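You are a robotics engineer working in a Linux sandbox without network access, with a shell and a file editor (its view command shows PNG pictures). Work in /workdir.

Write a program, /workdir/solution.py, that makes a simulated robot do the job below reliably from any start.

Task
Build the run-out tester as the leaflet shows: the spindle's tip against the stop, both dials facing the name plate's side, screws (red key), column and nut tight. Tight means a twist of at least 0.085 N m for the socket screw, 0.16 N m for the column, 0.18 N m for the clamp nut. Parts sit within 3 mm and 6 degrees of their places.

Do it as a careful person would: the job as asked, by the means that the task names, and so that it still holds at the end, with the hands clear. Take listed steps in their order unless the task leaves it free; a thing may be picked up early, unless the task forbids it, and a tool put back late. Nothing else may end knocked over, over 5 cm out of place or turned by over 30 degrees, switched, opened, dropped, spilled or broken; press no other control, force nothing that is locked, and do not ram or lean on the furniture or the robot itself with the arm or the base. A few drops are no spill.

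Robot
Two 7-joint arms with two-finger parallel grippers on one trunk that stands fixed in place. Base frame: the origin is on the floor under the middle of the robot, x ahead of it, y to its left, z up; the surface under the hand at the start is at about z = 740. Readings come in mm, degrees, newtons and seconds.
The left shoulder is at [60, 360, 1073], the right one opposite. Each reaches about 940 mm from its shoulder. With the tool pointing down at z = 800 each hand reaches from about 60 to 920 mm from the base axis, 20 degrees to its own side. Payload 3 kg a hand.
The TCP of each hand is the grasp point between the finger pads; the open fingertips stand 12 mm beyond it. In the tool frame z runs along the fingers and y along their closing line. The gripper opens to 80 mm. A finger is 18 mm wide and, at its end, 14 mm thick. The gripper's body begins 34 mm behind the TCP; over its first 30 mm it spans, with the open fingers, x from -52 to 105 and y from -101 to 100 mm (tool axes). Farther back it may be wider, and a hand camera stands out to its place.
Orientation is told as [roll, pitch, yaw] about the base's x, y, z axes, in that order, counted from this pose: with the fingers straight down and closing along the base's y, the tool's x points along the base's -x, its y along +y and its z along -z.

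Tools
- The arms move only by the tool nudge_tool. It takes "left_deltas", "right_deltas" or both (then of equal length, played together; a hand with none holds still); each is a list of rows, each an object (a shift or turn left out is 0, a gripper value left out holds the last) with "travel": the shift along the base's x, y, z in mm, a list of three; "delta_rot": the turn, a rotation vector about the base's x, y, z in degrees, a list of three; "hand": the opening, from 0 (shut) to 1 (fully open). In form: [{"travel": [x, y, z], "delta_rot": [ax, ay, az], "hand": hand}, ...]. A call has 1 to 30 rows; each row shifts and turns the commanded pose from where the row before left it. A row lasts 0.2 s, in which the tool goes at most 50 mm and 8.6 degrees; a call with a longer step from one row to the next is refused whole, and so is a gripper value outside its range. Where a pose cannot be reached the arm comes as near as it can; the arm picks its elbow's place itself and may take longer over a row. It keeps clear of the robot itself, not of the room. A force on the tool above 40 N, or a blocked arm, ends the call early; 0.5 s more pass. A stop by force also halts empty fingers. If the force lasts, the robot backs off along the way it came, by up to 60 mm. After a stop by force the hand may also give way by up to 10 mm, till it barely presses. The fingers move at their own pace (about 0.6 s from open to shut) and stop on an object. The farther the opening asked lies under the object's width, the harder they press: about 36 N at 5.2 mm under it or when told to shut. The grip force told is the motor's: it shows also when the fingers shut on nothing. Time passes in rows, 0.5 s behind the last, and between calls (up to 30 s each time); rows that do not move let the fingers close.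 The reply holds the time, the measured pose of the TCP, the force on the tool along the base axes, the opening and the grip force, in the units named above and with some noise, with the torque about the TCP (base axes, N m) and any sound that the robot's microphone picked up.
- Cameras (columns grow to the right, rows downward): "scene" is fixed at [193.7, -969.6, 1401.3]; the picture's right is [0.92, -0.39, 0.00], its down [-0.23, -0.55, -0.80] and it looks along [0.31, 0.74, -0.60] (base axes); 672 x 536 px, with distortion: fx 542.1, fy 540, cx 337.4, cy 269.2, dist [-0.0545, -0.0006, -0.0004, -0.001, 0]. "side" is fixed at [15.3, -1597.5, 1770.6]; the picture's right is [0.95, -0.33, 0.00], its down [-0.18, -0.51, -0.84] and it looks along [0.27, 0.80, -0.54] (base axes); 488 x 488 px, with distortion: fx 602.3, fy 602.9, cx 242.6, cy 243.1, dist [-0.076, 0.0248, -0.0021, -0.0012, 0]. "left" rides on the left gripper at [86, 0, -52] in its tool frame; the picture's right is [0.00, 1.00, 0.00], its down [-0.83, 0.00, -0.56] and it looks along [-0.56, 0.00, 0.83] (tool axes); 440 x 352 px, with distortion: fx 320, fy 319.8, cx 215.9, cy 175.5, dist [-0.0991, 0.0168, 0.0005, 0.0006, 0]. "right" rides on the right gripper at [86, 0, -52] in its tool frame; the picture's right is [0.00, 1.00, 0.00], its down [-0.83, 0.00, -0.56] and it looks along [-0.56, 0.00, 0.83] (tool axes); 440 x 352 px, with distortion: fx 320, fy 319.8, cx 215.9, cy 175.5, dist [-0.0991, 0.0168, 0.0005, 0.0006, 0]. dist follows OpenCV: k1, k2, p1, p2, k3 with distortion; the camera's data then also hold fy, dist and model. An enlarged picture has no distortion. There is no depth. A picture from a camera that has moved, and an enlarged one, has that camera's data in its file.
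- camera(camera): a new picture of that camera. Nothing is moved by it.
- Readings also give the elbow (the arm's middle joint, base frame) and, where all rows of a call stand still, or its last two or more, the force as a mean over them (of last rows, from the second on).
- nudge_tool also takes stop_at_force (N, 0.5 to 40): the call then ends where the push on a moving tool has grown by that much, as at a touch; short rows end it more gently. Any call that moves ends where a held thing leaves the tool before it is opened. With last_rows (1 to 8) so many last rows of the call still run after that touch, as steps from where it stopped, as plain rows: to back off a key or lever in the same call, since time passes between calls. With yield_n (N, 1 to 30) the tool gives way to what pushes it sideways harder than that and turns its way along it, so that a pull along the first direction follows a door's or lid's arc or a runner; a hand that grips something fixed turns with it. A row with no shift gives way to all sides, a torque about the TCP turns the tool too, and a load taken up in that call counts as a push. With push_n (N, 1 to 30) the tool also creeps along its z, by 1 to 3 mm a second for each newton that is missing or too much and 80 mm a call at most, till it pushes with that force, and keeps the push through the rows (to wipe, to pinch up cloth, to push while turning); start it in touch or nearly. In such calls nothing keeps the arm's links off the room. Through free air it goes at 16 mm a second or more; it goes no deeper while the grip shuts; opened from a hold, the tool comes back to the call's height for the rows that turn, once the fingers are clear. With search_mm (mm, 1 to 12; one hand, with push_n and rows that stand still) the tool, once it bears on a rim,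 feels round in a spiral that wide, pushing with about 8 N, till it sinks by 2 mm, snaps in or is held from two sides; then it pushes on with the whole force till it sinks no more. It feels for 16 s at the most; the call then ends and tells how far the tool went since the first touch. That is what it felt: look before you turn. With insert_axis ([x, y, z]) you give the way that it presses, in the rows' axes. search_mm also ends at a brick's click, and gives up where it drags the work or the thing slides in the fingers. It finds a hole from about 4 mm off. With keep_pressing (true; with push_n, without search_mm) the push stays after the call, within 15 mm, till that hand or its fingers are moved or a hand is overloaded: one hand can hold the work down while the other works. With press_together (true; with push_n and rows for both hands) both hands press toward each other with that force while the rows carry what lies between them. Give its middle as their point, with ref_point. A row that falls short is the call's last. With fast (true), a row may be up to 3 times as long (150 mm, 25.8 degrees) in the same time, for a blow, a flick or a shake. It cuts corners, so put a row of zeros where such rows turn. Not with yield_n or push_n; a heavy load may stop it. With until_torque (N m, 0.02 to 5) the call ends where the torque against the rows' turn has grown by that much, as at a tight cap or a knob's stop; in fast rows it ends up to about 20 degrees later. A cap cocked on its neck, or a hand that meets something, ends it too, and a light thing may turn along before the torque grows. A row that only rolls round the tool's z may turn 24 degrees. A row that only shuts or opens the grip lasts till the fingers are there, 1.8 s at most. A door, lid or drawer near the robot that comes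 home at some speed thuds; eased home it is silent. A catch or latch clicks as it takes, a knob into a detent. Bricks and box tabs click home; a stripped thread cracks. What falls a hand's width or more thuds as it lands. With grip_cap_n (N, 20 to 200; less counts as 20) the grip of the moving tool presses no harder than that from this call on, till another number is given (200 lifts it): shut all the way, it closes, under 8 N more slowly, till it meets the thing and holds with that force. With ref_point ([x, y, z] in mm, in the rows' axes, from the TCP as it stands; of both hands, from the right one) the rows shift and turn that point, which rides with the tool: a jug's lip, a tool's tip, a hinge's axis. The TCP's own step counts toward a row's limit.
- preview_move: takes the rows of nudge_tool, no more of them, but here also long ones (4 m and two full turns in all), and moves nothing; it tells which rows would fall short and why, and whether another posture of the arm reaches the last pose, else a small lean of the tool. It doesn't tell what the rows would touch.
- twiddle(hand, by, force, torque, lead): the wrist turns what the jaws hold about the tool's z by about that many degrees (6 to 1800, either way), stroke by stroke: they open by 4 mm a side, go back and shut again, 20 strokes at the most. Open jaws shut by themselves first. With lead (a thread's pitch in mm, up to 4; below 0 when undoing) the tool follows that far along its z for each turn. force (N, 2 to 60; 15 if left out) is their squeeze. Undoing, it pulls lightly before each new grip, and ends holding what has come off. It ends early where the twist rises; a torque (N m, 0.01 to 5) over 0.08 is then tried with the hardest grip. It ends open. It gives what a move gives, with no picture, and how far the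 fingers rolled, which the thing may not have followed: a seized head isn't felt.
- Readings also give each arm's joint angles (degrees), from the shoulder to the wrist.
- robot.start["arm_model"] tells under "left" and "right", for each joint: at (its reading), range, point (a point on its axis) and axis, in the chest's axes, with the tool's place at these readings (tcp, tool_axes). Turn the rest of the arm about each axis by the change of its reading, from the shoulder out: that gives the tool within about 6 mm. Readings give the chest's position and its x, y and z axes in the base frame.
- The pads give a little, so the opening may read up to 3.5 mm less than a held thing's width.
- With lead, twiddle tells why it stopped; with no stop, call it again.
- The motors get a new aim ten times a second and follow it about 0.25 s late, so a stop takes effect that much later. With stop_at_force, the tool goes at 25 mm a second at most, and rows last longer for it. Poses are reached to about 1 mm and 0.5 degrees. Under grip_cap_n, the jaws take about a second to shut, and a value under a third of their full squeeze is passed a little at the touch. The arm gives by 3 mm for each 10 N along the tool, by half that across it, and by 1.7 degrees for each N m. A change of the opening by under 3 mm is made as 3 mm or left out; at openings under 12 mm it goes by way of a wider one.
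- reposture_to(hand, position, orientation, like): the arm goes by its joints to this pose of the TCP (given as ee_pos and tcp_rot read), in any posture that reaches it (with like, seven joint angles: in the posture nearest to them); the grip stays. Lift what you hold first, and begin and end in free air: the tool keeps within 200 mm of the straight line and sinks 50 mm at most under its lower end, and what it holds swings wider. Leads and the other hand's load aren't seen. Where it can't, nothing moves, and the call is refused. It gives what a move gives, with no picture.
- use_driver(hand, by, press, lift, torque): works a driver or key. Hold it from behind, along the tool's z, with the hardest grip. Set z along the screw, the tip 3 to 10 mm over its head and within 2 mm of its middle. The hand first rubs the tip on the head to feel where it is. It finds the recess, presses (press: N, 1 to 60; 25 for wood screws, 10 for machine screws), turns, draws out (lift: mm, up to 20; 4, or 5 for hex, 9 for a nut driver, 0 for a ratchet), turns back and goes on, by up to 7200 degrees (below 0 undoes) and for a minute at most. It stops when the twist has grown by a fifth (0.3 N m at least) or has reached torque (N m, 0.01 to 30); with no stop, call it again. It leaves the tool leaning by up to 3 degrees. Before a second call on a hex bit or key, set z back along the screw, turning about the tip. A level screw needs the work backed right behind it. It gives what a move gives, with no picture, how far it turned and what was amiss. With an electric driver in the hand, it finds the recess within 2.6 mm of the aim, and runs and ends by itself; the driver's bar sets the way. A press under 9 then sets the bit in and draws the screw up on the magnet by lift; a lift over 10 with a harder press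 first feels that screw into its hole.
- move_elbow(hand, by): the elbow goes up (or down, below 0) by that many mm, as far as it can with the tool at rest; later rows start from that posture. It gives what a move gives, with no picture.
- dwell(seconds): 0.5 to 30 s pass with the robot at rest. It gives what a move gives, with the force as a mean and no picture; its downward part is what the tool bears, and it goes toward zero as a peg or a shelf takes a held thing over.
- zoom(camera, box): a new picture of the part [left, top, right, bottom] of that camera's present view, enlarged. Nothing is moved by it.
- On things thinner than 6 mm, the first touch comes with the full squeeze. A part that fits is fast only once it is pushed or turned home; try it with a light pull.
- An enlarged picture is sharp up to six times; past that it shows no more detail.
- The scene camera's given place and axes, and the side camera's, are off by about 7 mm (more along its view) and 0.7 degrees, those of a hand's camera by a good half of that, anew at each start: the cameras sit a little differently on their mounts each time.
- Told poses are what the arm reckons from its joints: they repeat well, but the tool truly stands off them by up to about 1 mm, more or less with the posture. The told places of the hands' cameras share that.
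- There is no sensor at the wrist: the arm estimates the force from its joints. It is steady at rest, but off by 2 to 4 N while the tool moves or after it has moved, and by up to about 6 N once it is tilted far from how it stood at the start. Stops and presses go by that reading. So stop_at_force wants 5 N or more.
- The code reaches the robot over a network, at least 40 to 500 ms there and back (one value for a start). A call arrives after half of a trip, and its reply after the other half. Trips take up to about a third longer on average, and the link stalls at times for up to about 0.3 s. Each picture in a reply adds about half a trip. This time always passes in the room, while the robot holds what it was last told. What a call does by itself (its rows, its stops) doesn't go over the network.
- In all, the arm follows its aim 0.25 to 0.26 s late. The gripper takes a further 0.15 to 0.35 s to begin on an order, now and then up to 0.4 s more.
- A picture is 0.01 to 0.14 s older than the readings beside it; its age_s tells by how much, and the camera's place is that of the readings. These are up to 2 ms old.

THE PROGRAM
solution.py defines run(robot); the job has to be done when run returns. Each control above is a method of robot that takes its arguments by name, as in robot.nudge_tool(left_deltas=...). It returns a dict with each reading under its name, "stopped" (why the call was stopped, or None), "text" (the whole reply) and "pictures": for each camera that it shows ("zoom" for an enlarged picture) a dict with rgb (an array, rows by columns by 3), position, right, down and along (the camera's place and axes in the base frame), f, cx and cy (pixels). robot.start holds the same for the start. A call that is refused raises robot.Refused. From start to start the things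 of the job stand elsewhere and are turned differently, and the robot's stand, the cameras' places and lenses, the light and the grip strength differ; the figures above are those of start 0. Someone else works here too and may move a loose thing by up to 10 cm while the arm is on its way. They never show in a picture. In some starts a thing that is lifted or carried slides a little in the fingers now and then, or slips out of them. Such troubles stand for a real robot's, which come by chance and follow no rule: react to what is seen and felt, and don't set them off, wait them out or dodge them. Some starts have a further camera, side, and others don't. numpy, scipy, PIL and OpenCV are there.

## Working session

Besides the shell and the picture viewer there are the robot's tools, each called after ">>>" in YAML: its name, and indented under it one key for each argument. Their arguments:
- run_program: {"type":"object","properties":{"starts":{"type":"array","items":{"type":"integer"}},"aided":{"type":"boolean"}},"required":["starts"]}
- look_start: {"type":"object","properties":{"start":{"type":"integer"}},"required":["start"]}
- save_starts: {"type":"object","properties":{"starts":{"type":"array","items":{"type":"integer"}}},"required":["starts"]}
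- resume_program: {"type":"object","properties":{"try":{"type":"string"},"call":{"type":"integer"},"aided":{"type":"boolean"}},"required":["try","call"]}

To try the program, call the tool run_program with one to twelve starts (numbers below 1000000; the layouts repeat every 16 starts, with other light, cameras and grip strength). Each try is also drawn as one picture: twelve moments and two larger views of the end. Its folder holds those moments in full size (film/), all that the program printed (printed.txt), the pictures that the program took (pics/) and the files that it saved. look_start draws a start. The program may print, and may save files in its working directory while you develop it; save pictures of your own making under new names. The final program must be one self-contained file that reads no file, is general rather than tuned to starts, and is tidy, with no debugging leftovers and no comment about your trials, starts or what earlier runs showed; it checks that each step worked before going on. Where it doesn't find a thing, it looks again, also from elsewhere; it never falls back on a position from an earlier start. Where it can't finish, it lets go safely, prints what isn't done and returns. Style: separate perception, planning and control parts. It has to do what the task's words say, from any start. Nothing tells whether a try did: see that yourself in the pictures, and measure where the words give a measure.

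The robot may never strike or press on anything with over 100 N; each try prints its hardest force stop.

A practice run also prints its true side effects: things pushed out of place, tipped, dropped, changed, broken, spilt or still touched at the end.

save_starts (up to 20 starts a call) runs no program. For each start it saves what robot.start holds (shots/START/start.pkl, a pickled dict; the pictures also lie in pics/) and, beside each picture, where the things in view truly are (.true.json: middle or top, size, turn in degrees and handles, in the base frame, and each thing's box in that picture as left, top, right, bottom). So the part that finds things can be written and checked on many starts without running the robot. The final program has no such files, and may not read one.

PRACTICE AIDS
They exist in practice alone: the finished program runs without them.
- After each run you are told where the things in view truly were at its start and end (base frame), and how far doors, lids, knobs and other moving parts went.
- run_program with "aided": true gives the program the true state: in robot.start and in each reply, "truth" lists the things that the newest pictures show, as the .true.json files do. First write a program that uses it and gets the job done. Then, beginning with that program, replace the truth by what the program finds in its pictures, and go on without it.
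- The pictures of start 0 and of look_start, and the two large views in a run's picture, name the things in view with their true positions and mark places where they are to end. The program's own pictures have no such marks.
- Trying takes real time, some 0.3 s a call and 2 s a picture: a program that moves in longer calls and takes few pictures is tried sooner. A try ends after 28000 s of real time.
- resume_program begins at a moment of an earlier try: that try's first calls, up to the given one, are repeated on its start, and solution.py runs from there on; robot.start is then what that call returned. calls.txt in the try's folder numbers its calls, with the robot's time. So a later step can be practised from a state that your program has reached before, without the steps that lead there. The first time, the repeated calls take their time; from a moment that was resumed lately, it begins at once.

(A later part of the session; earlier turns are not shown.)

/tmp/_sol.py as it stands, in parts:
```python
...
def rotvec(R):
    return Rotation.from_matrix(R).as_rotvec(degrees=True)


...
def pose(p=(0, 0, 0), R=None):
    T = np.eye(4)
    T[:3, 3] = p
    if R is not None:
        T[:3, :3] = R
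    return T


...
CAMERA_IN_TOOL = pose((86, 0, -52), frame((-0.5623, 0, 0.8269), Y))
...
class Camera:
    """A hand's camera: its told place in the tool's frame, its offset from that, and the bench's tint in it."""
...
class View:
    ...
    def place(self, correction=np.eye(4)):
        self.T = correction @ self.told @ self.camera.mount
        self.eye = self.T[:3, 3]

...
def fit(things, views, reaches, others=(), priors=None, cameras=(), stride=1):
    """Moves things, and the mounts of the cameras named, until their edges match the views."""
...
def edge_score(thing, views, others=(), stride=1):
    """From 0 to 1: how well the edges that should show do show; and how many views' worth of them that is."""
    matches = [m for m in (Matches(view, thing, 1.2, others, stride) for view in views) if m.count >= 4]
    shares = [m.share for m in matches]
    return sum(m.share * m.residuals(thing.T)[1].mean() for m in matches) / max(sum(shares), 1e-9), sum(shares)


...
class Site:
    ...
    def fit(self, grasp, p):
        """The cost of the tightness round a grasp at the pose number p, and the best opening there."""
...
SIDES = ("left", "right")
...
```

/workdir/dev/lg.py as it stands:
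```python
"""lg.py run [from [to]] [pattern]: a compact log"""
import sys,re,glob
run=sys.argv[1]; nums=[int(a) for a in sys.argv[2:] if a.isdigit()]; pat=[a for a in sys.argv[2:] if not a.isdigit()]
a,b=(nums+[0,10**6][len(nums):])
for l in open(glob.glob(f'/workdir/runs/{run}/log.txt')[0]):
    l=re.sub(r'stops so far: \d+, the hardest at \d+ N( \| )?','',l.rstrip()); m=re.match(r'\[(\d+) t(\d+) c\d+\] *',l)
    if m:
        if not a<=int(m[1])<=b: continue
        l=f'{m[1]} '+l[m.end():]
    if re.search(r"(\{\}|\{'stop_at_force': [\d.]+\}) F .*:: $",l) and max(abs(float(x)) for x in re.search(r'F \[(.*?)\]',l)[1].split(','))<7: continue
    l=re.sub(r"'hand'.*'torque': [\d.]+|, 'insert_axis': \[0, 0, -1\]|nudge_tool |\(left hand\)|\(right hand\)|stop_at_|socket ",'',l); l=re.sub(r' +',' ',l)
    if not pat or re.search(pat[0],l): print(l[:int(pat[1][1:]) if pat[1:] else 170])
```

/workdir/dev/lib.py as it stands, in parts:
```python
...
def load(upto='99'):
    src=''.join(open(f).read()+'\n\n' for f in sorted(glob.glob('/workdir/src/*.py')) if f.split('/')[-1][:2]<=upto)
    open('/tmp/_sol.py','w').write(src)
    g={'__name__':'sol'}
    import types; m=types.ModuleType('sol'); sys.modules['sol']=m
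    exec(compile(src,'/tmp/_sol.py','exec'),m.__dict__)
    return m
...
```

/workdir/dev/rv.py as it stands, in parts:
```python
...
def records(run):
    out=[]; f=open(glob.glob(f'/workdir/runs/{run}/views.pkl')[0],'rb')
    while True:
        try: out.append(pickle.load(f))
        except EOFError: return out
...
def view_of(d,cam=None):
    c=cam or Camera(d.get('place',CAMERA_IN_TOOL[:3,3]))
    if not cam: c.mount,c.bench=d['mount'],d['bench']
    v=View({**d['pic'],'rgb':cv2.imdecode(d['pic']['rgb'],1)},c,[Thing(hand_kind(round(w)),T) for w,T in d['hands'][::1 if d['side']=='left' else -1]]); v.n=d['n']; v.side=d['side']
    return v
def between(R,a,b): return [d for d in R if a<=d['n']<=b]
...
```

```bash
cd /workdir && python dev/lg.py 038_start93 60 860 . x200| grep -v "refit\|confirm .* False" | head -90
```

```text
61 in_hand 0.55 [-0.1, -0.3, 0.5] [-0.2 0.5 -0. ]
65 l 5 {'force': 6.0} F [-0.3, 0.9, 2.3] Tz 0.03 w 29.6 z 794.1 yaw 168 :: stopped in row 5 : FORCE;
66 l 21 {'push_n': 9} F [-2.4, 2.3, 9.6] Tz 0.07 w 29.6 z 788.5 yaw 166 ::
66 lowered [-0.6 0.4 0.3] [ 0.1 -0.3 -0.1] F [-2.4 2.3 9.6]
70 shows vee block True 0.68
70 ===== put vee block 6min
75 confirm vee block True 0.63 None [478.9, 358.3, 774.3] z[0.0, 0.0, 1.0] yaw170
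75 plan vee block 0.7 l w30 o42 lean0 c0.1 G[0.0, 0.0, 27.0] | l w30 o42 lean0 c0.0 G[0.0, 0.0, 27.0]
79 ! alarm the vee block is not where it was
79 ! sight the vee block is not where it was
79 ! put the vee block is not where it was
79 ===== put vee block 6min
84 confirm vee block True 0.67 None [478.5, 358.8, 773.7] z[0.0, 0.0, 1.0] yaw170
84 plan vee block 0.7 l w30 o42 lean0 c0.1 G[0.0, 0.0, 27.0] | l w30 o42 lean0 c0.0 G[0.0, 0.0, 27.0]
88 sight 1.26 [-2.3 -0.1 2.8] 2.1
91 gripped w 29.6 missed [-0.4 0.1 0.1] F [-1.9 0.9 1.6]
93 in_hand 0.27 [0.0, 0.0, 0.0] [0. 0. 0.]
99 in_hand 0.58 [-0.9, -2.4, 0.7] [-0.1 0.2 0.2]
103 in_hand 0.61 [-0.1, 0.2, -0.1] [-0. 0. -0.1]
107 l 5 {'force': 6.0} F [-0.8, 0.9, -0.4] Tz 0.06 w 29.6 z 793.9 yaw -13 :: stopped in row 5 : FORCE;
108 l 21 {'push_n': 9} F [-1.3, 1.3, 10.1] Tz 0.09 w 29.6 z 793.0 yaw -13 ::
109 l 3 {'push_n': 12, 'search_mm': 4} F [-0.1, 0.5, -0.3] Tz 0.12 w 29.6 z 788.3 yaw -14 :: the left tool went since the first touch: [-0.9, 1.4, -4.7] | stopped in row 3 : it sank and bears again, o
109 lowered [-0.4 0.5 0.7] [-1. 0.8 -0.4] F [-0.1 0.5 -0.3]
113 shows vee block True 0.69
113 ===== put screw 8min
159 confirm screw True 0.55 None [465.3, 408.3, 759.5] z[0.49, 0.86, 0.13] yaw-47
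178 plan screw None
178 aside screw 6.1 l w23 o35 lean0 c0.3 G[9.0, 0.0, 14.0] | l w23 o35 lean0 c0.0 G[9.0, 0.0, 14.0]
183 ! alarm the screw is not where it was
183 ! sight the screw is not where it was
183 ! put the screw is not where it was
183 ===== put screw 12min
206 confirm screw True 0.72 [512. 458. 758.] [517.5, 455.4, 749.5] z[-0.99, -0.09, 0.13] yaw82
206 plan screw None
206 aside screw 5.8 l w23 o35 lean15 c0.5 G[9.0, -4.0, 13.0] | l w23 o35 lean15 c0.2 G[9.0, -4.0, 13.0]
211 sight 0.76 [-1.1 -1.6 -0.5] 0.5
213 l 6 {'force': 10.0} F [-2.0, 0.1, 2.9] Tz 0.1 w 34.4 z 764.4 yaw -96 :: stopped in row 6 : FORCE;
214 ! close_in the screw was missed
214 ! put the screw was missed
218 shows vee block True 0.62
221 shows vee block True 0.59
221 ===== put screw 14min
228 confirm screw True 0.40 None [468.9, 408.1, 760.7] z[0.51, 0.85, 0.13] yaw-99
269 confirm screw True 0.46 None [468.6, 410.0, 762.8] z[0.5, 0.86, 0.13] yaw-66
301 ! alarm the vee board is not where it was
325 ! alarm the vee board is not where it was
350 ! alarm the vee board is not where it was
357 confirm screw True 0.52 None [468.4, 410.3, 761.7] z[0.52, 0.85, 0.13] yaw-125
359 ! alarm the base is not where it was
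374 plan screw None
374 aside screw 5.4 l w23 o35 lean0 c0.6 G[8.0, 1.0, 13.0] | l w23 o35 lean0 c0.0 G[8.0, 1.0, 13.0]
378 ! alarm the screw is not where it was
378 ! sight the screw is not where it was
378 ! put the screw is not where it was
384 find_again base [458.3, 18.9, 764.0] z[0.0, -0.0, 1.0] yaw-14
384 ===== put screw 25min
409 confirm screw True 0.61 [513. 458. 758.] [516.9, 455.7, 749.6] z[-0.98, -0.12, 0.13] yaw88
409 plan screw None
409 aside screw 5.9 l w23 o35 lean15 c0.6 G[7.0, -6.0, 13.0] | l w23 o35 lean15 c0.2 G[7.0, -6.0, 13.0]
414 ! alarm the screw is not where it was
414 ! sight the screw is not where it was
414 ! put the screw is not where it was
418 shows vee block True 0.59
421 shows vee block True 0.60
421 ===== put screw 27min
428 confirm screw True 0.38 None [466.8, 410.2, 760.7] z[0.48, 0.87, 0.13] yaw-46
469 confirm screw True 0.47 None [468.5, 410.4, 762.0] z[0.52, 0.84, 0.13] yaw-38
505 confirm screw True 0.37 [470. 414. 758.] [469.0, 407.8, 761.5] z[0.51, 0.85, 0.13] yaw-161
562 ! alarm the vee board is not where it was
576 ! alarm the vee board is not where it was
632 confirm screw True 0.44 [ 361. -238. 758.] [346.3, -250.0, 760.9] z[-0.68, 0.2, -0.7] yaw19
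661 plan screw None
661 aside screw 5.8 l w23 o35 lean0 c0.7 G[7.0, -5.0, 14.0] | l w23 o35 lean0 c0.0 G[7.0, -5.0, 14.0]
666 alarm waived screw
666 sight -0.53 [0. 0. 0.] 0.0
669 gripped w 4.8 missed [-0.8 -0.5 0.3] F [-0.3 -0.1 1.2]
676 l 8 {'force': 6.0} F [-1.8, 0.8, 0.6] Tz 0.1 w 4.8 z 760.0 yaw -6 :: stopped in row 7 : FORCE;
686 confirm screw True 0.39 None [625.6, 309.2, 748.1] z[0.11, 0.99, 0.13] yaw-15
699 confirm screw True 0.40 None [625.7, 308.4, 748.2] z[0.12, 0.98, 0.13] yaw-17
774 ! alarm the vee board is not where it was
801 confirm screw True 0.59 None [626.0, 308.8, 749.5] z[0.09, 0.99, 0.13] yaw-177
801 plan screw 7.1 l w6 o18 lean8 c0.0 G[8.0, 0.0, 1.0] | r w10 o22 lean0 c0.1 G[0.0, 0.0, 25.0] | HO lean45 [540. 180. 860.]
805 sight 1.04 [-1.3 -0.7 -0.1] 2.4
810 ! close_in the screw was missed
810 ! put the screw was missed
810 ===== put screw 46min
816 confirm screw True 0.57 None [516.3, 455.6, 750.4] z[-0.98, -0.14, 0.13] yaw47
827 confirm screw True 0.62 None [638.3, 308.7, 750.7] z[0.56, 0.82, 0.13] yaw157
827 plan screw 6.8 l w6 o18 lean8 c0.0 G[6.0, 0.0, 3.0] | r w10 o22 lean0 c0.0 G[0.0, 0.0, 27.0] | HO lean52 [480. 180. 860.]
832 sight 0.99 [ 0.6 -2.6 0.7] 0.6
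```

View /workdir/runs/038_start93/film.png

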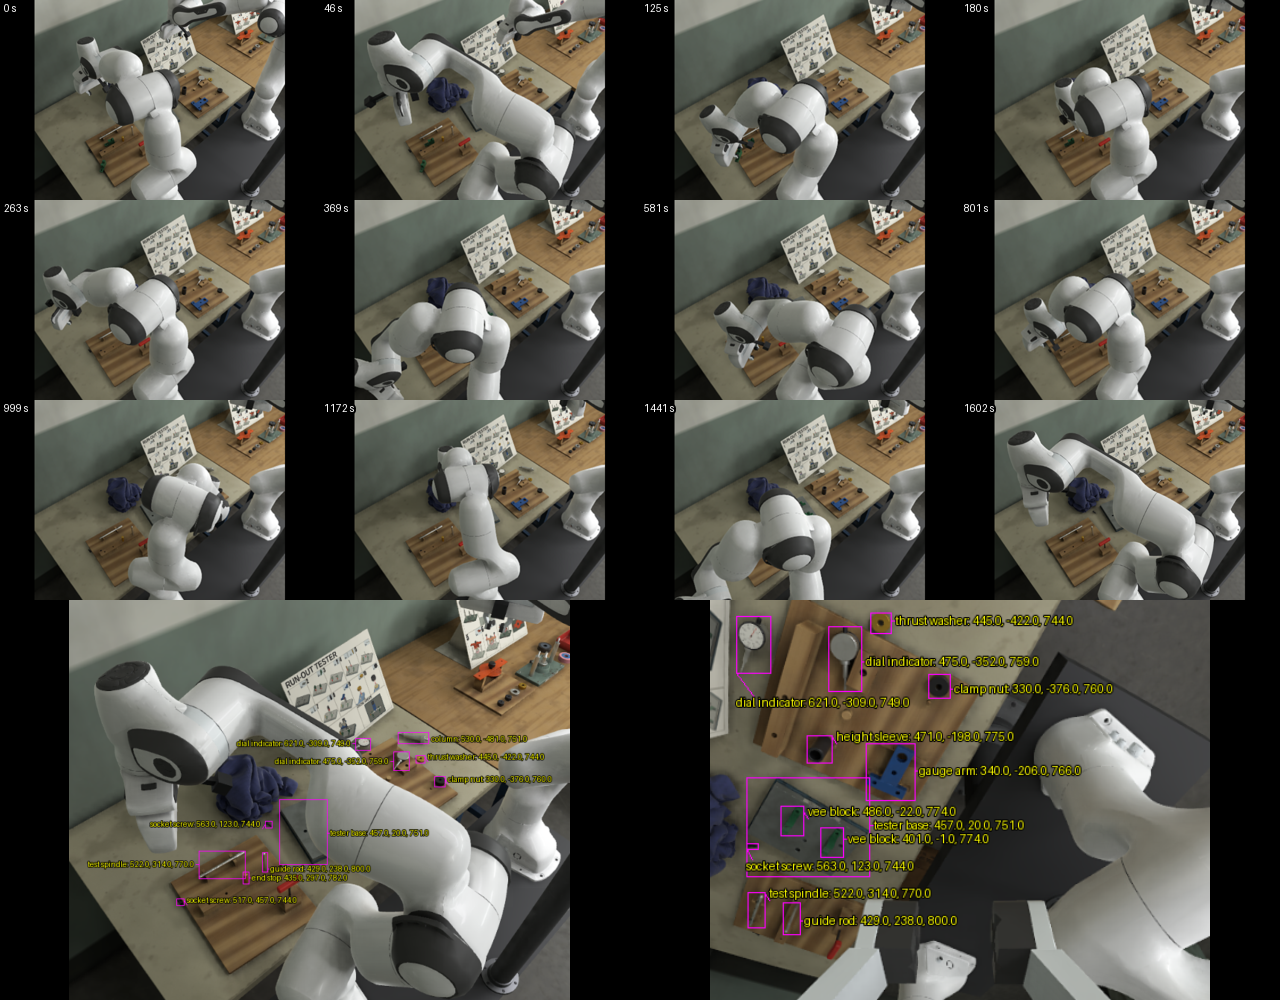

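```bash
cd /workdir && python dev/lg.py 038_start93 0 60 . x260| head -30; cat src/30_view.py | sed -n 1,110p; cat dev/rv.py
```

```text
0 ===== survey 0min
11 base [465.1, 21.1, 762.8] z[-0.0, 0.0, 1.0] yaw166 [('vee board', 1.59, [421.0, 327.0], 85), ('vee board', 1.43, [425.0, -263.0], 86), ('leaflet', 2.13, [657.0, -348.0], -84), ('rag', 0.0, [687.0, 85.0], 0)]
37 refit base 0.38 [0. 0. 0.] [0. 0. 0.]
37 refit vee b 0.28 [0. 0. 0.] [0. 0. 0.]
37 refit gauge 0.42 [0. 0. 0.] [0. 0. 0.]
37 refit base 0.40 [0. 0. 0.] [0. 0. 0.]
37 refit vee b 0.37 [0. 0. 0.] [0. 0. 0.]
37 refit gauge 0.44 [0. 0. 0.] [0. 0. 0.]
37 survey [457.5, 20.2, 761.5] z[0.0, 0.0, 1.0] yaw-14 [('gauge ', 1.85), ('key', 1.54), ('vee bl', 0.59), ('vee bl', 0.58), ('end st', 1.44), ('washer', 1.41), ('dial', 0.95), ('dial', 0.79), ('column', 0.52), ('spindl', 1.5), ('guide ', 1.05), ('sleeve', 0.8
37 ===== put vee block 4min
39 refit vee b 0.50 [-3. 1. 0.4] [-0.1 -0.18 0.26]
42 confirm vee block True 0.67 None [385.8, 461.3, 770.8] z[-0.0, 0.0, 1.0] yaw-146
42 plan vee block 1.6 l w30 o42 lean15 c0.3 G[-1.0, 0.0, 27.0] | l w30 o42 lean15 c0.5 G[-1.0, 0.0, 27.0]
46 sight 0.31 [-2.7 2.4 -1.4] 3.3
49 gripped w 29.6 missed [-0.1 0.1 0.4] F [ 0.7 -1.6 0.4]
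51 in_hand 0.27 [-0.0, -0.0, 0.0] [0. 0. 0.]
57 in_hand 0.49 [-2.4, -2.4, 1.3] [0.4 0.8 0.1]
57 refit base 0.56 [-4.1 2.1 2.2] [ 0.09 -0.12 0.01]
# ======================================================================================
# Perception: pictures
# ======================================================================================

PIXEL_ORIGIN = 0.5
EDGE_CONTRAST = 5.0
DIRECTIONS = 8


def ramp(x, low, high):
    return np.clip((x - low) / (high - low), 0, 1)


def colour_norm(d):
    """The size of a colour difference, with hue counting more than brightness."""
    grey = d.mean(axis=-1)
    return np.sqrt(grey ** 2 + 1.5 * ((d - grey[..., None]) ** 2).sum(axis=-1))


def edge_quality(along, across):
    """From 0 to 1: how surely a change of colour along a normal is an edge with that normal."""
    clean = np.maximum(along - 0.7 * across - 1.0, 0)
    return clean ** 2 / (clean ** 2 + EDGE_CONTRAST ** 2) * (0.7 + 0.3 * clean / (clean + 25))


def tints(rgb, blur):
    """Redness, greenness and brightness on a log scale; shade changes only the last."""
    r, g, b = np.moveaxis(np.log(cv2.GaussianBlur(rgb.astype(np.float32), (0, 0), blur) + 4), -1, 0)
    return np.stack([r - b, g - (r + b) / 2, (r + g + b) / 3], axis=-1)


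class Camera:
    """A hand's camera: its told place in the tool's frame, its offset from that, and the bench's tint in it."""

    def __init__(self, place):
        self.place, self.mount = place, np.eye(4)
        self.bench = np.zeros(3, np.float32)

    def balance(self, rgb):
        """Finds the bench's tint in a wide picture: it is common there, and so is the boards' redder one."""
        t = tints(rgb, 1.5).reshape(-1, 3)
        counts, reds, greens = np.histogram2d(t[:, 0], t[:, 1], (80, 60), ((-0.4, 1.2), (-0.25, 0.35)))
        counts = cv2.GaussianBlur(counts, (0, 0), 1.5)
        both = counts[:-18] * np.sqrt(counts[18:])
        i, j = np.unravel_index(both.argmax(), both.shape)
        near = (np.abs(t[:, 0] - reds[i]) < 0.07) & (np.abs(t[:, 1] - greens[j]) < 0.035)
        self.bench = np.median(t[near], axis=0)


class View:
    """One picture with its camera. hands are the robot's hands as things, the camera's own first."""

    def __init__(self, picture, camera, hands):
        self.rgb, self.camera, self.hands = np.asarray(picture["rgb"]), camera, hands
        u, _, vt = np.linalg.svd(np.column_stack([picture["right"], picture["down"], picture["along"]]))
        self.told = pose(apply(hands[0].T, camera.place), u @ vt)
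        self.f = np.array([picture["f"], picture.get("fy", picture["f"])], float)
        self.c = np.array([picture["cx"], picture["cy"]], float)
        self.dist = np.asarray(picture.get("dist", np.zeros(5)), float)
        self.size = np.array(self.rgb.shape[1::-1])
        self.tones = np.sqrt(cv2.GaussianBlur(self.rgb.astype(np.float32), (0, 0), 0.7) + 6) * 16
        self.place()

    def place(self, correction=np.eye(4)):
        self.T = correction @ self.told @ self.camera.mount
        self.eye = self.T[:3, 3]

    def project(self, points):
        """Pixel positions of base-frame points; points behind the camera land far outside."""
        q = (points - self.eye) @ self.T[:3, :3]
        z = np.maximum(q[..., 2], 1e-3)
        x, y = q[..., 0] / z, q[..., 1] / z
        if self.dist.any():
            k1, k2, p1, p2, _ = self.dist
            r2 = np.minimum(x * x + y * y, 1.5)
            g = 1 + r2 * (k1 + r2 * k2)
            x, y = x * g + 2 * p1 * x * y + p2 * (r2 + 2 * x * x), y * g + p1 * (r2 + 2 * y * y) + 2 * p2 * x * y
        return np.clip(np.stack([x, y], axis=-1) * self.f + self.c - PIXEL_ORIGIN, -9999, 9999)

    def rays(self, pixels):
        K = np.array([[self.f[0], 0, self.c[0]], [0, self.f[1], self.c[1]], [0, 0, 1]])
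        pixels = np.asarray(pixels, float).reshape(-1, 1, 2) + PIXEL_ORIGIN
        xy = cv2.undistortPoints(pixels, K, self.dist)[:, 0]
        return unit(np.column_stack([xy, np.ones(len(xy))]) @ self.T[:3, :3].T)

    def on_level(self, pixels, z):
        """Where the sight lines of pixels meet a level plane."""
        rays = self.rays(pixels)
        return self.eye + rays * ((z - self.eye[2]) / np.minimum(rays[:, 2], -1e-3))[:, None]

    def inside(self, pixels, margin=0):
        return ((pixels >= margin) & (pixels <= self.size - 1 - margin)).all(axis=-1)

    def scale(self, point):
        """Pixels per millimetre at a point."""
        return self.f[0] / max((point - self.eye) @ self.T[:3, 2], 1.0)

    def sees(self, points, others=(), but=None):
        """Which points are in the picture and not behind the hands or other things, but one."""
        seen = self.inside(self.project(points), 3)
        if seen.any():
            middle = points.mean(0)
            spread = np.linalg.norm(points - middle, axis=1).max()
            sight = unit(self.eye - middle)
            for thing, shrink in [(t, -1.0) for t in self.hands] + [(t, 0.7) for t in others]:
                off = thing.centre - middle
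                if seen.any() and thing is not but and np.linalg.norm(off - sight * max(off @ sight, 0)) < spread + thing.shape.radius:
                    back = inverse(thing.T)
                    seen[seen] = ~thing.shape.hides(apply(back, points[seen]), apply(back, self.eye), shrink)
        return seen
"""Replay helpers for views.pkl of a run."""
import sys,time; sys.path.insert(0,'/workdir/dev'); from lib import *
S=load(); from sol import *
KINDS={k.name:k for k in PARTS+(BASE,VEE_BOARD,GAUGE_BOARD,LEAFLET)}
def records(run):
    out=[]; f=open(glob.glob(f'/workdir/runs/{run}/views.pkl')[0],'rb')
    while True:
        try: out.append(pickle.load(f))
        except EOFError: return out
def _thing(k,T): return Thing(KINDS[k] if isinstance(k,str) else Kind('rag',Shape(8,SOFT).solid(k),SOFT),T)
def world_of(d):
    th=[_thing(*t) for t in d['things']]; w=World(); n=len(w.parts); nb=d.get('nb',2)
    w.base,w.boards,w.scenery,w.parts=th[0],th[1:1+nb],th[1+nb:-n],th[-n:]; w.built=[w.parts[i] for i in d.get('built',[])]
    return w
def view_of(d,cam=None):
    c=cam or Camera(d.get('place',CAMERA_IN_TOOL[:3,3]))
    if not cam: c.mount,c.bench=d['mount'],d['bench']
    v=View({**d['pic'],'rgb':cv2.imdecode(d['pic']['rgb'],1)},c,[Thing(hand_kind(round(w)),T) for w,T in d['hands'][::1 if d['side']=='left' else -1]]); v.n=d['n']; v.side=d['side']
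    return v
def between(R,a,b): return [d for d in R if a<=d['n']<=b]
def evid(w,views,*but): return Evidence(views,[t for t in w.fixtures if t.kind.colour!=SOFT],w.known(*but))
def part(w,name,i=0): return [p for p in w.parts if p.kind.name.startswith(name)][i]
if __name__=='__main__':
    ims=[]
    for spec in sys.argv[1:]:   # run:a:b[:name[:i]]
        run,a,b,*nm=spec.split(':'); 
        for d in between(records(run),int(a),int(b)):
            w=world_of(d); v=view_of(d); th=[t for t in w.things() if t.kind.colour!=SOFT]
            if nm and nm[0]=='raw': im=v.rgb.copy()
            else: im=draw(v,[part(w,nm[0],int(nm[1]) if nm[1:] else 0)] if nm else th,1,th)
            cv2.putText(im,f"{run[-2:]}:{d['n']}",(3,14),0,0.5,(255,255,0)); ims.append(im)
    grid(ims,min(3,len(ims)) if len(ims)!=4 else 2)
```

```bash
cd /workdir && cat src/35_fit.py; sed -n 110,200p src/30_view.py
```

```text
# ======================================================================================
# Perception: the fit of a thing's edges to pictures
# ======================================================================================

class Matches:
    """The picture edges that lie within reach (mm) of a thing's edge points in one view."""

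    def __init__(self, view, thing, reach, others=(), stride=1):
        self.view, self.thing, T = view, thing, thing.T
        local, tangents = thing.shape.outline(apply(inverse(T), view.eye), stride)
        points = apply(T, local)
        seen = view.sees(points, others, thing)
        self.local, points, tangents = local[seen], points[seen], tangents[seen] @ T[:3, :3].T
        self.count, self.share = len(points), seen.mean() if len(seen) else 0.0
        if self.count < 4:
            return
        self.scale = view.scale(points.mean(0))
        self.reach = max(2.0, reach * self.scale)
        self.pixels = view.project(points)
        self.normals = unit(view.project(points + 0.1 * tangents) - self.pixels)[:, ::-1] * (1, -1)
        step = max(1.0, self.reach / 8, self.scale / 4)
        steps = int(np.ceil(self.reach / step)) + 1
        strength, across = view.contrast(self.pixels, self.normals, steps, step)
        before, middle, after = strength[:, :-2], strength[:, 1:-1], strength[:, 2:]
        fine = 0.5 * (before - after) / np.minimum(before - 2 * middle + after, -1e-6)
        self.offsets = (np.arange(1 - steps, steps) + np.clip(fine, -0.5, 0.5)) * step
        self.quality = ((middle >= before) & (middle > after)) * edge_quality(middle, across[:, 1:-1])

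    def residuals(self, T):
        """For each point: the way to the likeliest edge in pixels, and the weight of that edge."""
        moved = np.sum((self.view.project(apply(T, self.local)) - self.pixels) * self.normals, axis=1)
        ways = self.offsets - moved[:, None]
        weights = self.quality / (1 + (ways / (0.6 * self.reach)) ** 2) ** 2
        best = weights.argmax(axis=1)[:, None]
        return np.take_along_axis(ways, best, 1)[:, 0], np.take_along_axis(weights, best, 1)[:, 0]

    def jacobian(self, T, about):
        """How the points move along their normals with a small shift and turn about a point."""
        points = apply(T, self.local)
        q = (points - self.view.eye) @ self.view.T[:3, :3]
        n = self.normals * self.view.f / q[:, 2:]
        g = np.column_stack([n, -np.sum(n * q[:, :2], axis=1) / q[:, 2]]) @ self.view.T[:3, :3].T
        return np.hstack([g, np.cross(points - about, g)])

    @property
    def trust(self):
        """The weight of one pixel of residual: neighbouring points err together, and so do the models."""
        return 0.25 / (0.4 ** 2 + (0.15 * self.scale) ** 2 + (0.12 * self.reach) ** 2)


@dataclass
class Prior:
    """A belief that a pose is near T: the doubts (mm, degrees) along and about the axes R, at the point held."""
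    T: np.ndarray
    shift: tuple = (50, 50, 50)
    turn: tuple = (90, 90, 90)
    R: np.ndarray = field(default_factory=lambda: np.eye(3))
    held: np.ndarray = None

    def pull(self, T, pivot):
        """The stiffness, and the pull back to the belief, for a pose that turns about its own point pivot."""
        held = pivot if self.held is None else apply(inverse(self.T), self.held)
        H, lever = np.zeros((6, 6)), np.eye(6)
        H[:3, :3] = self.R / np.square(self.shift) @ self.R.T
        H[3:, 3:] = self.R / np.radians(self.turn) ** 2 @ self.R.T
        lever[:3, 3:] = np.cross(T[:3, :3] @ (held - pivot), np.eye(3))
        back = np.concatenate([apply(self.T, held) - apply(T, held), np.radians(rotvec(self.T[:3, :3] @ T[:3, :3].T))])
        return lever.T @ H @ lever, lever.T @ H @ back


def lying_flat(T):
    return Prior(T, (50, 50, 0.4), (0.05, 0.05, 90))


def levelled(fixture):
    """The pose of the base or a board, without the lean and the lift that fitting has given it."""
    return pose((*fixture.T[:2, 3], BASE_Z if fixture.kind is BASE else BOARD_Z), turn(Z, heading(fixture.T[:3, 0])))


def fit(things, views, reaches, others=(), priors=None, cameras=(), stride=1):
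    """Moves things, and the mounts of the cameras named, until their edges match the views."""
    priors = priors or [Prior(thing.T) for thing in things]
    size = 6 * (len(things) + len(cameras))
    block = lambda i: slice(6 * i, 6 * i + 6)
    for reach in reaches:
        matches = [(i, Matches(view, thing, reach, others, stride)) for i, thing in enumerate(things) for view in views]
        matches += [(None, Matches(view, view.hands[0], min(reach, 0.6 * reach + 0.1, 5)))
                    for view in views if view.camera in cameras]
        for _ in range(3):
            H, g = np.zeros((size, size)), np.zeros(size)
            for i, m in matches:
                if m.count >= 4:
                    T, J = m.thing.T, np.zeros((m.count, size))
                    if i is not None:
                        J[:, block(i)] = m.jacobian(T, m.thing.centre)
                    if m.view.camera in cameras:
                        J[:, block(len(things) + cameras.index(m.view.camera))] = \
                            -m.jacobian(T, m.view.eye) @ np.kron(np.eye(2), m.view.T[:3, :3])
                    ways, weights = m.residuals(T)
                    weights = weights * m.trust * (1.0 if i is None else stride)
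                    H += J.T @ (J * weights[:, None])
                    g += J.T @ (weights * ways)
            pulls = [prior.pull(thing.T, thing.shape.centre) for thing, prior in zip(things, priors)]
            pulls += [Prior(np.eye(4), (5, 5, 5), (0.5, 0.5, 0.5)).pull(camera.mount, 0 * Z) for camera in cameras]
            for i, (stiffness, pull) in enumerate(pulls):
                H[block(i), block(i)] += stiffness + np.diag([0.05] * 3 + [10.0] * 3)
                g[block(i)] += pull
            steps = np.linalg.solve(H, g).reshape(-1, 6)
            for thing, step in zip(things, steps):
                thing.T = twisted(thing.T, step, thing.centre)
            for camera, step in zip(cameras, steps[len(things):]):
                camera.mount = camera.mount @ twisted(np.eye(4), step, 0 * Z)
            for view in views if cameras else ():
                view.place()


def edge_score(thing, views, others=(), stride=1):
    """From 0 to 1: how well the edges that should show do show; and how many views' worth of them that is."""
    matches = [m for m in (Matches(view, thing, 1.2, others, stride) for view in views) if m.count >= 4]
    shares = [m.share for m in matches]
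    return sum(m.share * m.residuals(thing.T)[1].mean() for m in matches) / max(sum(shares), 1e-9), sum(shares)
        return seen

    def silhouette(self, things, grow=0):
        """A mask of the pixels that things cover, grown or shrunk by some pixels."""
        mask = np.zeros(self.size[::-1], np.uint8)
        for thing in things:
            for hull, _ in thing.shape.solids:
                corners = apply(thing.T, hull.points[hull.vertices])
                corners = corners[(corners - self.eye) @ self.T[:3, 2] > 25]
                if len(corners) > 2:
                    cv2.fillConvexPoly(mask, cv2.convexHull(np.rint(self.project(corners)).astype(np.int32)), 1)
        kernel = np.ones((2 * abs(int(grow)) + 1,) * 2, np.uint8)
        return (cv2.dilate if grow > 0 else cv2.erode)(mask, kernel).astype(bool)

    def colours(self, boards=()):
        """For each pixel and each colour, from 0 to 1: how much the pixel is of that colour."""
        red, green, bright = np.moveaxis(tints(self.rgb, 0.9 if self.dist.any() else 1.4) - self.camera.bench, -1, 0)
        wooden = self.silhouette(boards, -2)
        maps = np.zeros((*red.shape, len(COLOURS)), np.float32)
        maps[..., GREEN] = ramp(green - 0.15 * red, 0.12, 0.32) * ramp(-red, -0.4, -0.1)
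        maps[..., GOLD] = ramp(green, 0.04, 0.14) * ramp(red, 0.35, 0.7)
        maps[..., BLUE] = ramp(-red, 0.45, 0.75) * (1 - maps[..., GREEN])
        maps[..., RED] = ramp(-green, 0.2, 0.4) * ramp(red, 0.3, 0.6)
        plain = np.clip(1 - maps.sum(axis=-1), 0, 1)
        neutral = plain * np.where(wooden, ramp(-red, -0.38, -0.15), ramp(-red - green, 0.04, 0.15))
        maps[..., WOOD] = plain * ramp(red, 0.2, 0.38)
        maps[..., BENCH] = np.clip(plain - neutral - maps[..., WOOD], 0, 1) * ramp(bright, -1.2, -0.8)
        maps[..., GREY] = neutral
        maps[..., LIGHT] = np.maximum(neutral * ramp(bright, -1.0, -0.5), plain * ramp(bright, 0.5, 0.7))
        maps[..., DARK] = plain * ramp(-bright, 0.3, 0.7) * np.maximum(neutral, 0.6 * ramp(-bright, 1.2, 1.9))
        return maps

    def contrast(self, pixels, normals, reach, step):
        """Edge strength along the normals, from -reach to reach steps, and across them."""
        offsets = np.arange(-reach - 1, reach + 2) * step
        across = normals[:, ::-1] * (1, -1)
        image = self.tones if step <= 1 else cv2.GaussianBlur(self.tones, (0, 0), 0.5 * step)
        lanes = [sample(image, (pixels + across * side * step)[:, None] + offsets[None, :, None] * normals[:, None])
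                 for side in (-1, 0, 1)]
        mean = sum(lanes) / 3
        return colour_norm(mean[:, 2:] - mean[:, :-2]), colour_norm(lanes[2] - lanes[0])[:, 1:-1]


def sample(image, pixels):
    """An image's values at a grid of pixel positions."""
    u, v = pixels[..., 0].astype(np.float32), pixels[..., 1].astype(np.float32)
    planes = [image[..., i:i + 4] for i in range(0, image.shape[2], 4)] if image.ndim == 3 else [image]
    return np.dstack([cv2.remap(np.ascontiguousarray(plane), u, v, cv2.INTER_LINEAR, borderMode=cv2.BORDER_REPLICATE)
                      for plane in planes])


class Patch:
    """A view redrawn on a plane through the pose T, with res mm to a cell.

    layers holds, for each edge direction and then for each colour, how well each cell shows it."""

    def __init__(self, view, colours, covered, T, res, half):
        self.view, self.T, self.res, self.half = view, T, res, np.broadcast_to(half, 2)
        u, v = np.meshgrid(*(np.arange(-n, n + 1) * res for n in self.half))
        self.points = apply(T, np.dstack([u, v, 0 * u]))
        pixels = view.project(self.points)
        blur = 0.4 * res * view.scale(T[:3, 3])
        soften = lambda image: cv2.GaussianBlur(image, (0, 0), blur) if blur > 0.7 else image
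        self.valid = view.inside(pixels, 1) & (sample(covered.astype(np.float32), pixels)[..., 0] < 0.5)
        tones = sample(soften(view.tones), pixels)
        gain = 0.25 * max(1.0, 0.4 / blur) ** 0.7
        du, dv = (gain * cv2.Sobel(tones, cv2.CV_32F, *order) for order in ((1, 0), (0, 1)))
        angles = np.pi * np.arange(DIRECTIONS) / DIRECTIONS
        along = np.stack([colour_norm(du * np.float32(np.cos(a)) + dv * np.float32(np.sin(a))) for a in angles])
        strongest = along.max(axis=0)
        ridge = ramp(strongest / (cv2.blur(strongest, (5, 5)) + 1), 0.8, 1.3)
        edges = ridge * edge_quality(0.7 * along, np.roll(along, DIRECTIONS // 2, axis=0))
        edges = [0.3 * e + 0.7 * cv2.dilate(e, np.ones((3, 3), np.uint8)) for e in edges]
        self.layers = np.concatenate([edges, np.moveaxis(sample(soften(colours), pixels), -1, 0)])
        self.blank(~self.valid)

    def blank(self, cells):
        self.valid &= ~cells
        self.layers[:, cells] = 0.25

    def cells(self, points):
        """Where the sight lines of points cross the patch, in cells from its middle."""
        back = inverse(self.T)
        eye, points = apply(back, self.view.eye), apply(back, points)
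        return (eye[:2] + (points[..., :2] - eye[:2]) * eye[2] / (eye[2] - points[..., 2:])) / self.res


def direction_layer(along):
    """The layer that shows edges which run along these 2D vectors."""
    return np.rint(np.arctan2(along[..., 0], -along[..., 1]) * DIRECTIONS / np.pi).astype(int) % DIRECTIONS
```

```bash
cd /workdir && cat > /tmp/cal.py <<'E'
import sys; sys.path.insert(0,'/workdir/dev'); from rv import *
import os
for run in sorted(os.listdir('/workdir/runs')):
    f=f'/workdir/runs/{run}/'
    st=[s for s in glob.glob(f+'state_*.pkl') if 30<int(s.split('_')[-1][:-4])<46]
    if not st or int(run[:3])<26: continue
    d=pickle.load(open(st[0],'rb'))
    print(run,np.round(d['scores'][:3],2),*[f"{a[0][:3,3].round(1)} {rotvec(a[0][:3,:3]).round(2)}" for a in d['arms']])
E
python /tmp/cal.py; cat dev/lib.py | head -40
```

```text
026_start0 [0. 0. 0.] [ 4.4 -4.4 -2.4] [-0.14 -0.31 -0.22] [-3.9  2.2  3.1] [ 0.44 -0.08 -0.36]
026_start12 [0. 0. 0.] [ 1.7 -3.3  2. ] [ 0.11  0.39 -0.16] [ 1.3 -0.3 -5.6] [-0.52  0.06  0.18]
026_start2 [0. 0. 0.] [-0.1 -1.4  3.8] [ 0.12  0.02 -0.01] [-3.8  2.2  2.9] [ 0.03  0.2  -0.17]
026_start4 [0. 0. 0.] [ 2.3  0.2 -1.2] [ 0.16 -0.23 -0.17] [-3.4 -1.3  4.1] [ 0.17 -0.32  0.16]
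026_start6 [0. 0. 0.] [-0.2 -0.1  2.5] [-0.25 -0.25  0.33] [ 0.9  0.1 -7.4] [-0.25  0.37  0.11]
030_start48 [0. 0. 0.] [4.3 2.8 0.9] [ 0.1  -0.15  0.03] [-2.1 -0.5 -9.7] [-0.1  -0.51  0.07]
030_start49 [0. 0. 0.] [-0.8  3.7  0.9] [ 0.15 -0.04  0.06] [0.4 3.3 2.2] [-0.33 -0.12 -0.05]
030_start50 [0. 0. 0.] [-0.9 -1.1 -4.7] [-0.16  0.4   0.09] [2.3 0.3 3.8] [0.51 0.15 0.58]
030_start51 [0. 0. 0.] [-1.6 -0.6  1.9] [-0.14  0.08 -0.14] [ 3.5  3.4 -2.7] [-0.23  0.02  0.08]
030_start52 [0. 0. 0.] [-3.5 -0.7 -4.4] [-0.18 -0.14 -0.12] [-1.7  1.2  0.4] [ 0.08 -0.19  0.23]
030_start53 [0. 0. 0.] [ 2.   1.8 -5.1] [-0.14 -0.06 -0.1 ] [-1.8  1.   5.3] [-0.17  0.32  0.21]
030_start54 [0. 0. 0.] [-2.6 -0.1  4.3] [ 0.27  0.19 -0.06] [-2.1  0.8 -0. ] [ 0.07 -0.26  0.52]
031_start55 [0. 0. 0.] [0.3 0.2 1.2] [ 0.33 -0.13 -0.14] [-2.7 -1.4  0.4] [ 0.09 -0.05  0.07]
031_start56 [0. 0. 0.] [-1.1 -1.2 -0.1] [-0.05 -0.18  0.11] [-0.9  2.  -0.2] [0.08 0.15 0.2 ]
031_start57 [0. 0. 0.] [ 0.1  0.5 -6.7] [ 0.27 -0.63  0.12] [-4.1 -0.3 -6.7] [-0.   -0.34 -0.59]
031_start58 [0. 0. 0.] [ 4.7 -0.7 -3.3] [ 0.21 -0.32  0.1 ] [-0.7  3.8 -1.7] [-0.05  0.22  0.14]
031_start59 [0. 0. 0.] [ 1.5 -0.1 -2.5] [-0.    0.42  0.37] [-0.8 -0.1 -4.3] [ 0.04  0.04 -0.5 ]
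031_start60 [0. 0. 0.] [ 2.3  0.2 -3.2] [-0.12  0.07 -0.14] [1.3 1.8 6.8] [0.34 0.06 0.15]
031_start61 [0. 0. 0.] [ 1.  -2.   4.7] [ 0.32 -0.1   0.1 ] [5.1 0.6 0.5] [0.12 0.02 0.18]
032_start67 [0.44 0.42 0.37] [ 1.   1.3 -0.6] [ 0.38 -0.11 -0.4 ] [-4.3 -0.2 -5.6] [ 0.44 -0.22 -0.09]
032_start69 [0.49 0.46 0.35] [-1.9 -1.4  2.7] [-0.16 -0.27  0.57] [-0.9 -0.1 -5.6] [ 0.03 -0.29  0.18]
032_start70 [0.42 0.41 0.39] [ 2.3 -2.5 -0.7] [-0.17  0.17  0.09] [ 1.3  0.5 -5.4] [-0.17  0.06  0.02]
032_start72 [0.48 0.39 0.43] [2.  0.4 8.3] [-0.07 -0.1  -0.04] [ 1.8 -0.8 -2.5] [-0.18  0.09  0.27]
032_start74 [0.43 0.43 0.41] [-3.3  0.1 10.8] [-0.08  0.07 -0.47] [0.1 0.  1.8] [ 0.54 -0.02 -0.79]
032_start75 [0.53 0.44 0.43] [ 1.   0.7 -4.4] [-0.17 -0.08 -0.44] [ 2.6 -6.1  1.4] [-0.21 -0.06 -0.08]
032_start77 [0.44 0.4  0.39] [ 2.5 -0.5 -6.3] [ 0.03 -0.33  0.21] [1.3 2.5 0.2] [-0.01 -0.36  0.14]
038_start83 [0.45 0.39 0.43] [0.5 1.5 2.1] [0.03 0.43 0.04] [ 3.5  1.4 -1.6] [-0.11 -0.16 -0.2 ]
038_start84 [0.47 0.45 0.42] [-0.4 -0.2  9.5] [-0.14 -0.23 -0.09] [  2.2   2.  -12.6] [-0.18 -0.3  -0.15]
038_start85 [0.46 0.38 0.41] [-3.3  3.9  4.6] [ 0.08 -0.06  0.23] [-2.6  0.2 -2.7] [-0.07 -0.27 -0.19]
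038_start86 [0.51 0.42 0.46] [ 2.3 -0.4  4.4] [-0.09 -0.25  0.36] [ 3.  -0.8  0.6] [ 0.04 -0.05 -0.33]
038_start90 [0.51 0.43 0.45] [-0.9 -1.8 -6.4] [-0.03 -0.    0.03] [ 1.  -1.4 -7.1] [ 0.03 -0.56  0.43]
038_start91 [0.49 0.43 0.42] [ 0.7 -1.8 -3.8] [ 0.4  -0.03  0.16] [-1.2  4.5 -7.2] [-0.   -0.11  0.48]
038_start93 [0.4  0.37 0.44] [-1.3 -0.9  3. ] [ 0.84 -0.03  0.07] [-0.2  0.5 -7.8] [-0.52 -0.28 -0.18]
import sys, glob, pickle, json, numpy as np, cv2
def load(upto='99'):
    src=''.join(open(f).read()+'\n\n' for f in sorted(glob.glob('/workdir/src/*.py')) if f.split('/')[-1][:2]<=upto)
    open('/tmp/_sol.py','w').write(src)
    g={'__name__':'sol'}
    import types; m=types.ModuleType('sol'); sys.modules['sol']=m
    exec(compile(src,'/tmp/_sol.py','exec'),m.__dict__)
    return m
def draw(view,things,k=2,others=(),crop=None,size=300):
    import sol
    im=view.rgb; off=np.zeros(2)
    if crop is not None:
        c=view.project(crop[0]); h=crop[1]*view.scale(crop[0]); k=size/(2*h); off=c-h
        im=cv2.warpAffine(im,np.array([[k,0,-k*off[0]],[0,k,-k*off[1]]]),(size,size),flags=cv2.INTER_CUBIC)
    else: im=cv2.resize(im,None,fx=k,fy=k,interpolation=cv2.INTER_CUBIC); off=np.array([.5/k-.5]*2)
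    im=im.copy()
    cols=[(255,0,0),(0,255,0),(0,255,255),(255,0,255),(255,255,0)]
    for i,t in enumerate(things):
        if t.T is None: continue
        p,_=t.shape.outline(sol.apply(sol.inverse(t.T),view.eye)); p=sol.apply(t.T,p)
        for q in view.project(p[view.sees(p,[o for o in others if o is not t])]):
            q=(q-off)*k; cv2.circle(im,(int(q[0]*16),int(q[1]*16)),10,cols[i%5],-1,cv2.LINE_AA,4)
    return im
def grid(ims,cols,out='/tmp/m.png'):
    H=max(i.shape[0] for i in ims);W=max(i.shape[1] for i in ims)
    M=np.zeros((H*((len(ims)+cols-1)//cols),W*cols,3),np.uint8)
    for k,i in enumerate(ims): M[H*(k//cols):H*(k//cols)+i.shape[0],W*(k%cols):W*(k%cols)+i.shape[1]]=i
    cv2.imwrite(out,M[:,:,::-1])
def survey(n):
    f=glob.glob(f'/workdir/runs/00[78]_start{16+n}/log.pkl')[0]
    return pickle.load(open(f,'rb'))
def truth(n):
    out=[]
    for f in sorted(glob.glob(f'/workdir/shots/{n%16}/pics/*.true.json')):
        for t in json.load(open(f))['things']:
            if not any(t['name']==o['name'] and t['centre']==o['centre'] for o in out): out.append(t)
    return out
```

```bash
cd /workdir && cat > /tmp/cal2.py <<'E'
import sys; sys.path.insert(0,'/workdir/dev'); from rv import *
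import os
for run in sys.argv[1:]:
    f=f'/workdir/runs/{run}/'
    st=[s for s in glob.glob(f+'state_*.pkl') if 30<int(s.split('_')[-1][:-4])<46]
    d=pickle.load(open(st[0],'rb')); R=between(records(run),0,d['n'])
    for k,side in enumerate(SIDES):
        ds=[r for r in R if r['side']==side]
        cam=Camera(ds[0].get('place',CAMERA_IN_TOOL[:3,3])); views=[view_of(r,cam) for r in ds][-5:]
        t=time.time(); res=[]
        for s in itertools.product((0,-5,5),(0,-5,5),(0,-9,9)):
            cam.mount=pose(s)
            for v in views: v.place()
            fit([],views,(5,3,1.5),cameras=[cam])
            sc=np.mean([edge_score(v.hands[0],[v])[0] for v in views])
            res.append((sc,cam.mount[:3,3]))
        res.sort(key=lambda e:-e[0]); out=[]
        for sc,m in res:
            if all(np.linalg.norm(m-o)>2 for _,o in out): out.append((sc,m))
        M=d['arms'][k][0]
        print(run[-2:],side[0],f'{time.time()-t:.0f}s was',(M[:3,3]+95*M[:3,2]-95*Z).round(1),'|',*[f'{sc:.2f}{m.round(1)}' for sc,m in out[:3]])
E
python /tmp/cal2.py 038_start93 038_start84 038_start83 038_start85 032_start74 032_start75 032_start77 032_start67
```

```text
93 l 2s was [-1.4 -2.3  3. ] | 0.71[ 2.6 -4.5  7.6] 0.61[ 1.7 -5.7  2.2] 0.61[-0.  -4.4  7.7]
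93 r 2s was [-0.7  1.4 -7.8] | 0.74[-1.1  1.7 -8.3] 0.54[ 0.   4.3 -4.2] 0.53[ -1.    2.9 -10.3]
84 l 2s was [-0.8  0.   9.5] | 0.73[-0.3  0.2  9.4] 0.48[ 3.6 -0.2  9.4] 0.47[-5.3 -0.1  9.6]
84 r 2s was [  1.7   2.3 -12.6] | 0.73[  1.4   2.6 -12.7] 0.56[-0.1  4.3 -7.9] 0.54[ 2.9  4.2 -7.9]
83 l 2s was [1.2 1.4 2.1] | 0.55[2.7 4.4 5.8] 0.53[ 0.3 -1.4 -1.7] 0.52[ 2.9 -1.2 -1.9]
83 r 2s was [ 3.2  1.5 -1.6] | 0.72[ 2.9  1.6 -1.7] 0.61[3.6 4.  2.1] 0.57[ 1.4 -0.9 -5.8]
85 l 2s was [-3.4  3.8  4.6] | 0.71[-2.9  4.3  4.6] 0.58[-4.5  6.5  8.3] 0.56[-1.3  6.4  8.4]
85 r 2s was [-3.   0.3 -2.7] | 0.57[-3.7  3.3  0.8] 0.56[-5.  -2.4 -7. ] 0.55[-1.4 -2.6 -6.8]
74 l 2s was [-3.2  0.3 10.8] | 0.52[-1.4 -2.5  7.2] 0.51[-4.8 -2.6  7.1] 0.45[-0.3 -0.4  5. ]
74 r 2s was [ 0.  -0.9  1.8] | 0.68[ 0.1 -0.3  1.8] 0.56[1.5 2.  5.6] 0.54[-1.3 -2.9 -2.2]
75 l 2s was [ 0.8  1.  -4.4] | 0.74[ 1.3  1.5 -4.9] 0.59[-0.6 -2.2 -8.7] 0.57[ 3.3 -2.2 -8.8]
75 r 2s was [ 2.5 -5.8  1.4] | 0.69[ 2.4 -5.7  1.2] 0.59[ 3.4 -3.1  4.9] 0.52[ 0.9 -3.1  5. ]
77 l 2s was [ 1.9 -0.6 -6.3] | 0.75[ 2.6  0.3 -6.4] 0.59[  4.   -3.  -10.6] 0.57[  0.7  -3.1 -10.4]
77 r 2s was [0.7 2.5 0.2] | 0.69[ 0.5  3.  -0.1] 0.56[2.2 4.6 4.2] 0.43[0.4 5.2 8.8]
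67 l 2s was [ 0.8  0.7 -0.6] | 0.74[ 1.5  1.6 -0.6] 0.58[-0.3 -1.9 -4.2] 0.54[0.4 4.2 3.3]
67 r 2s was [-4.7 -0.9 -5.6] | 0.67[-4.7 -0.2 -5.7] 0.51[-3.5 -3.1 -9.8] 0.51[-5.6  2.1 -1.6]
```

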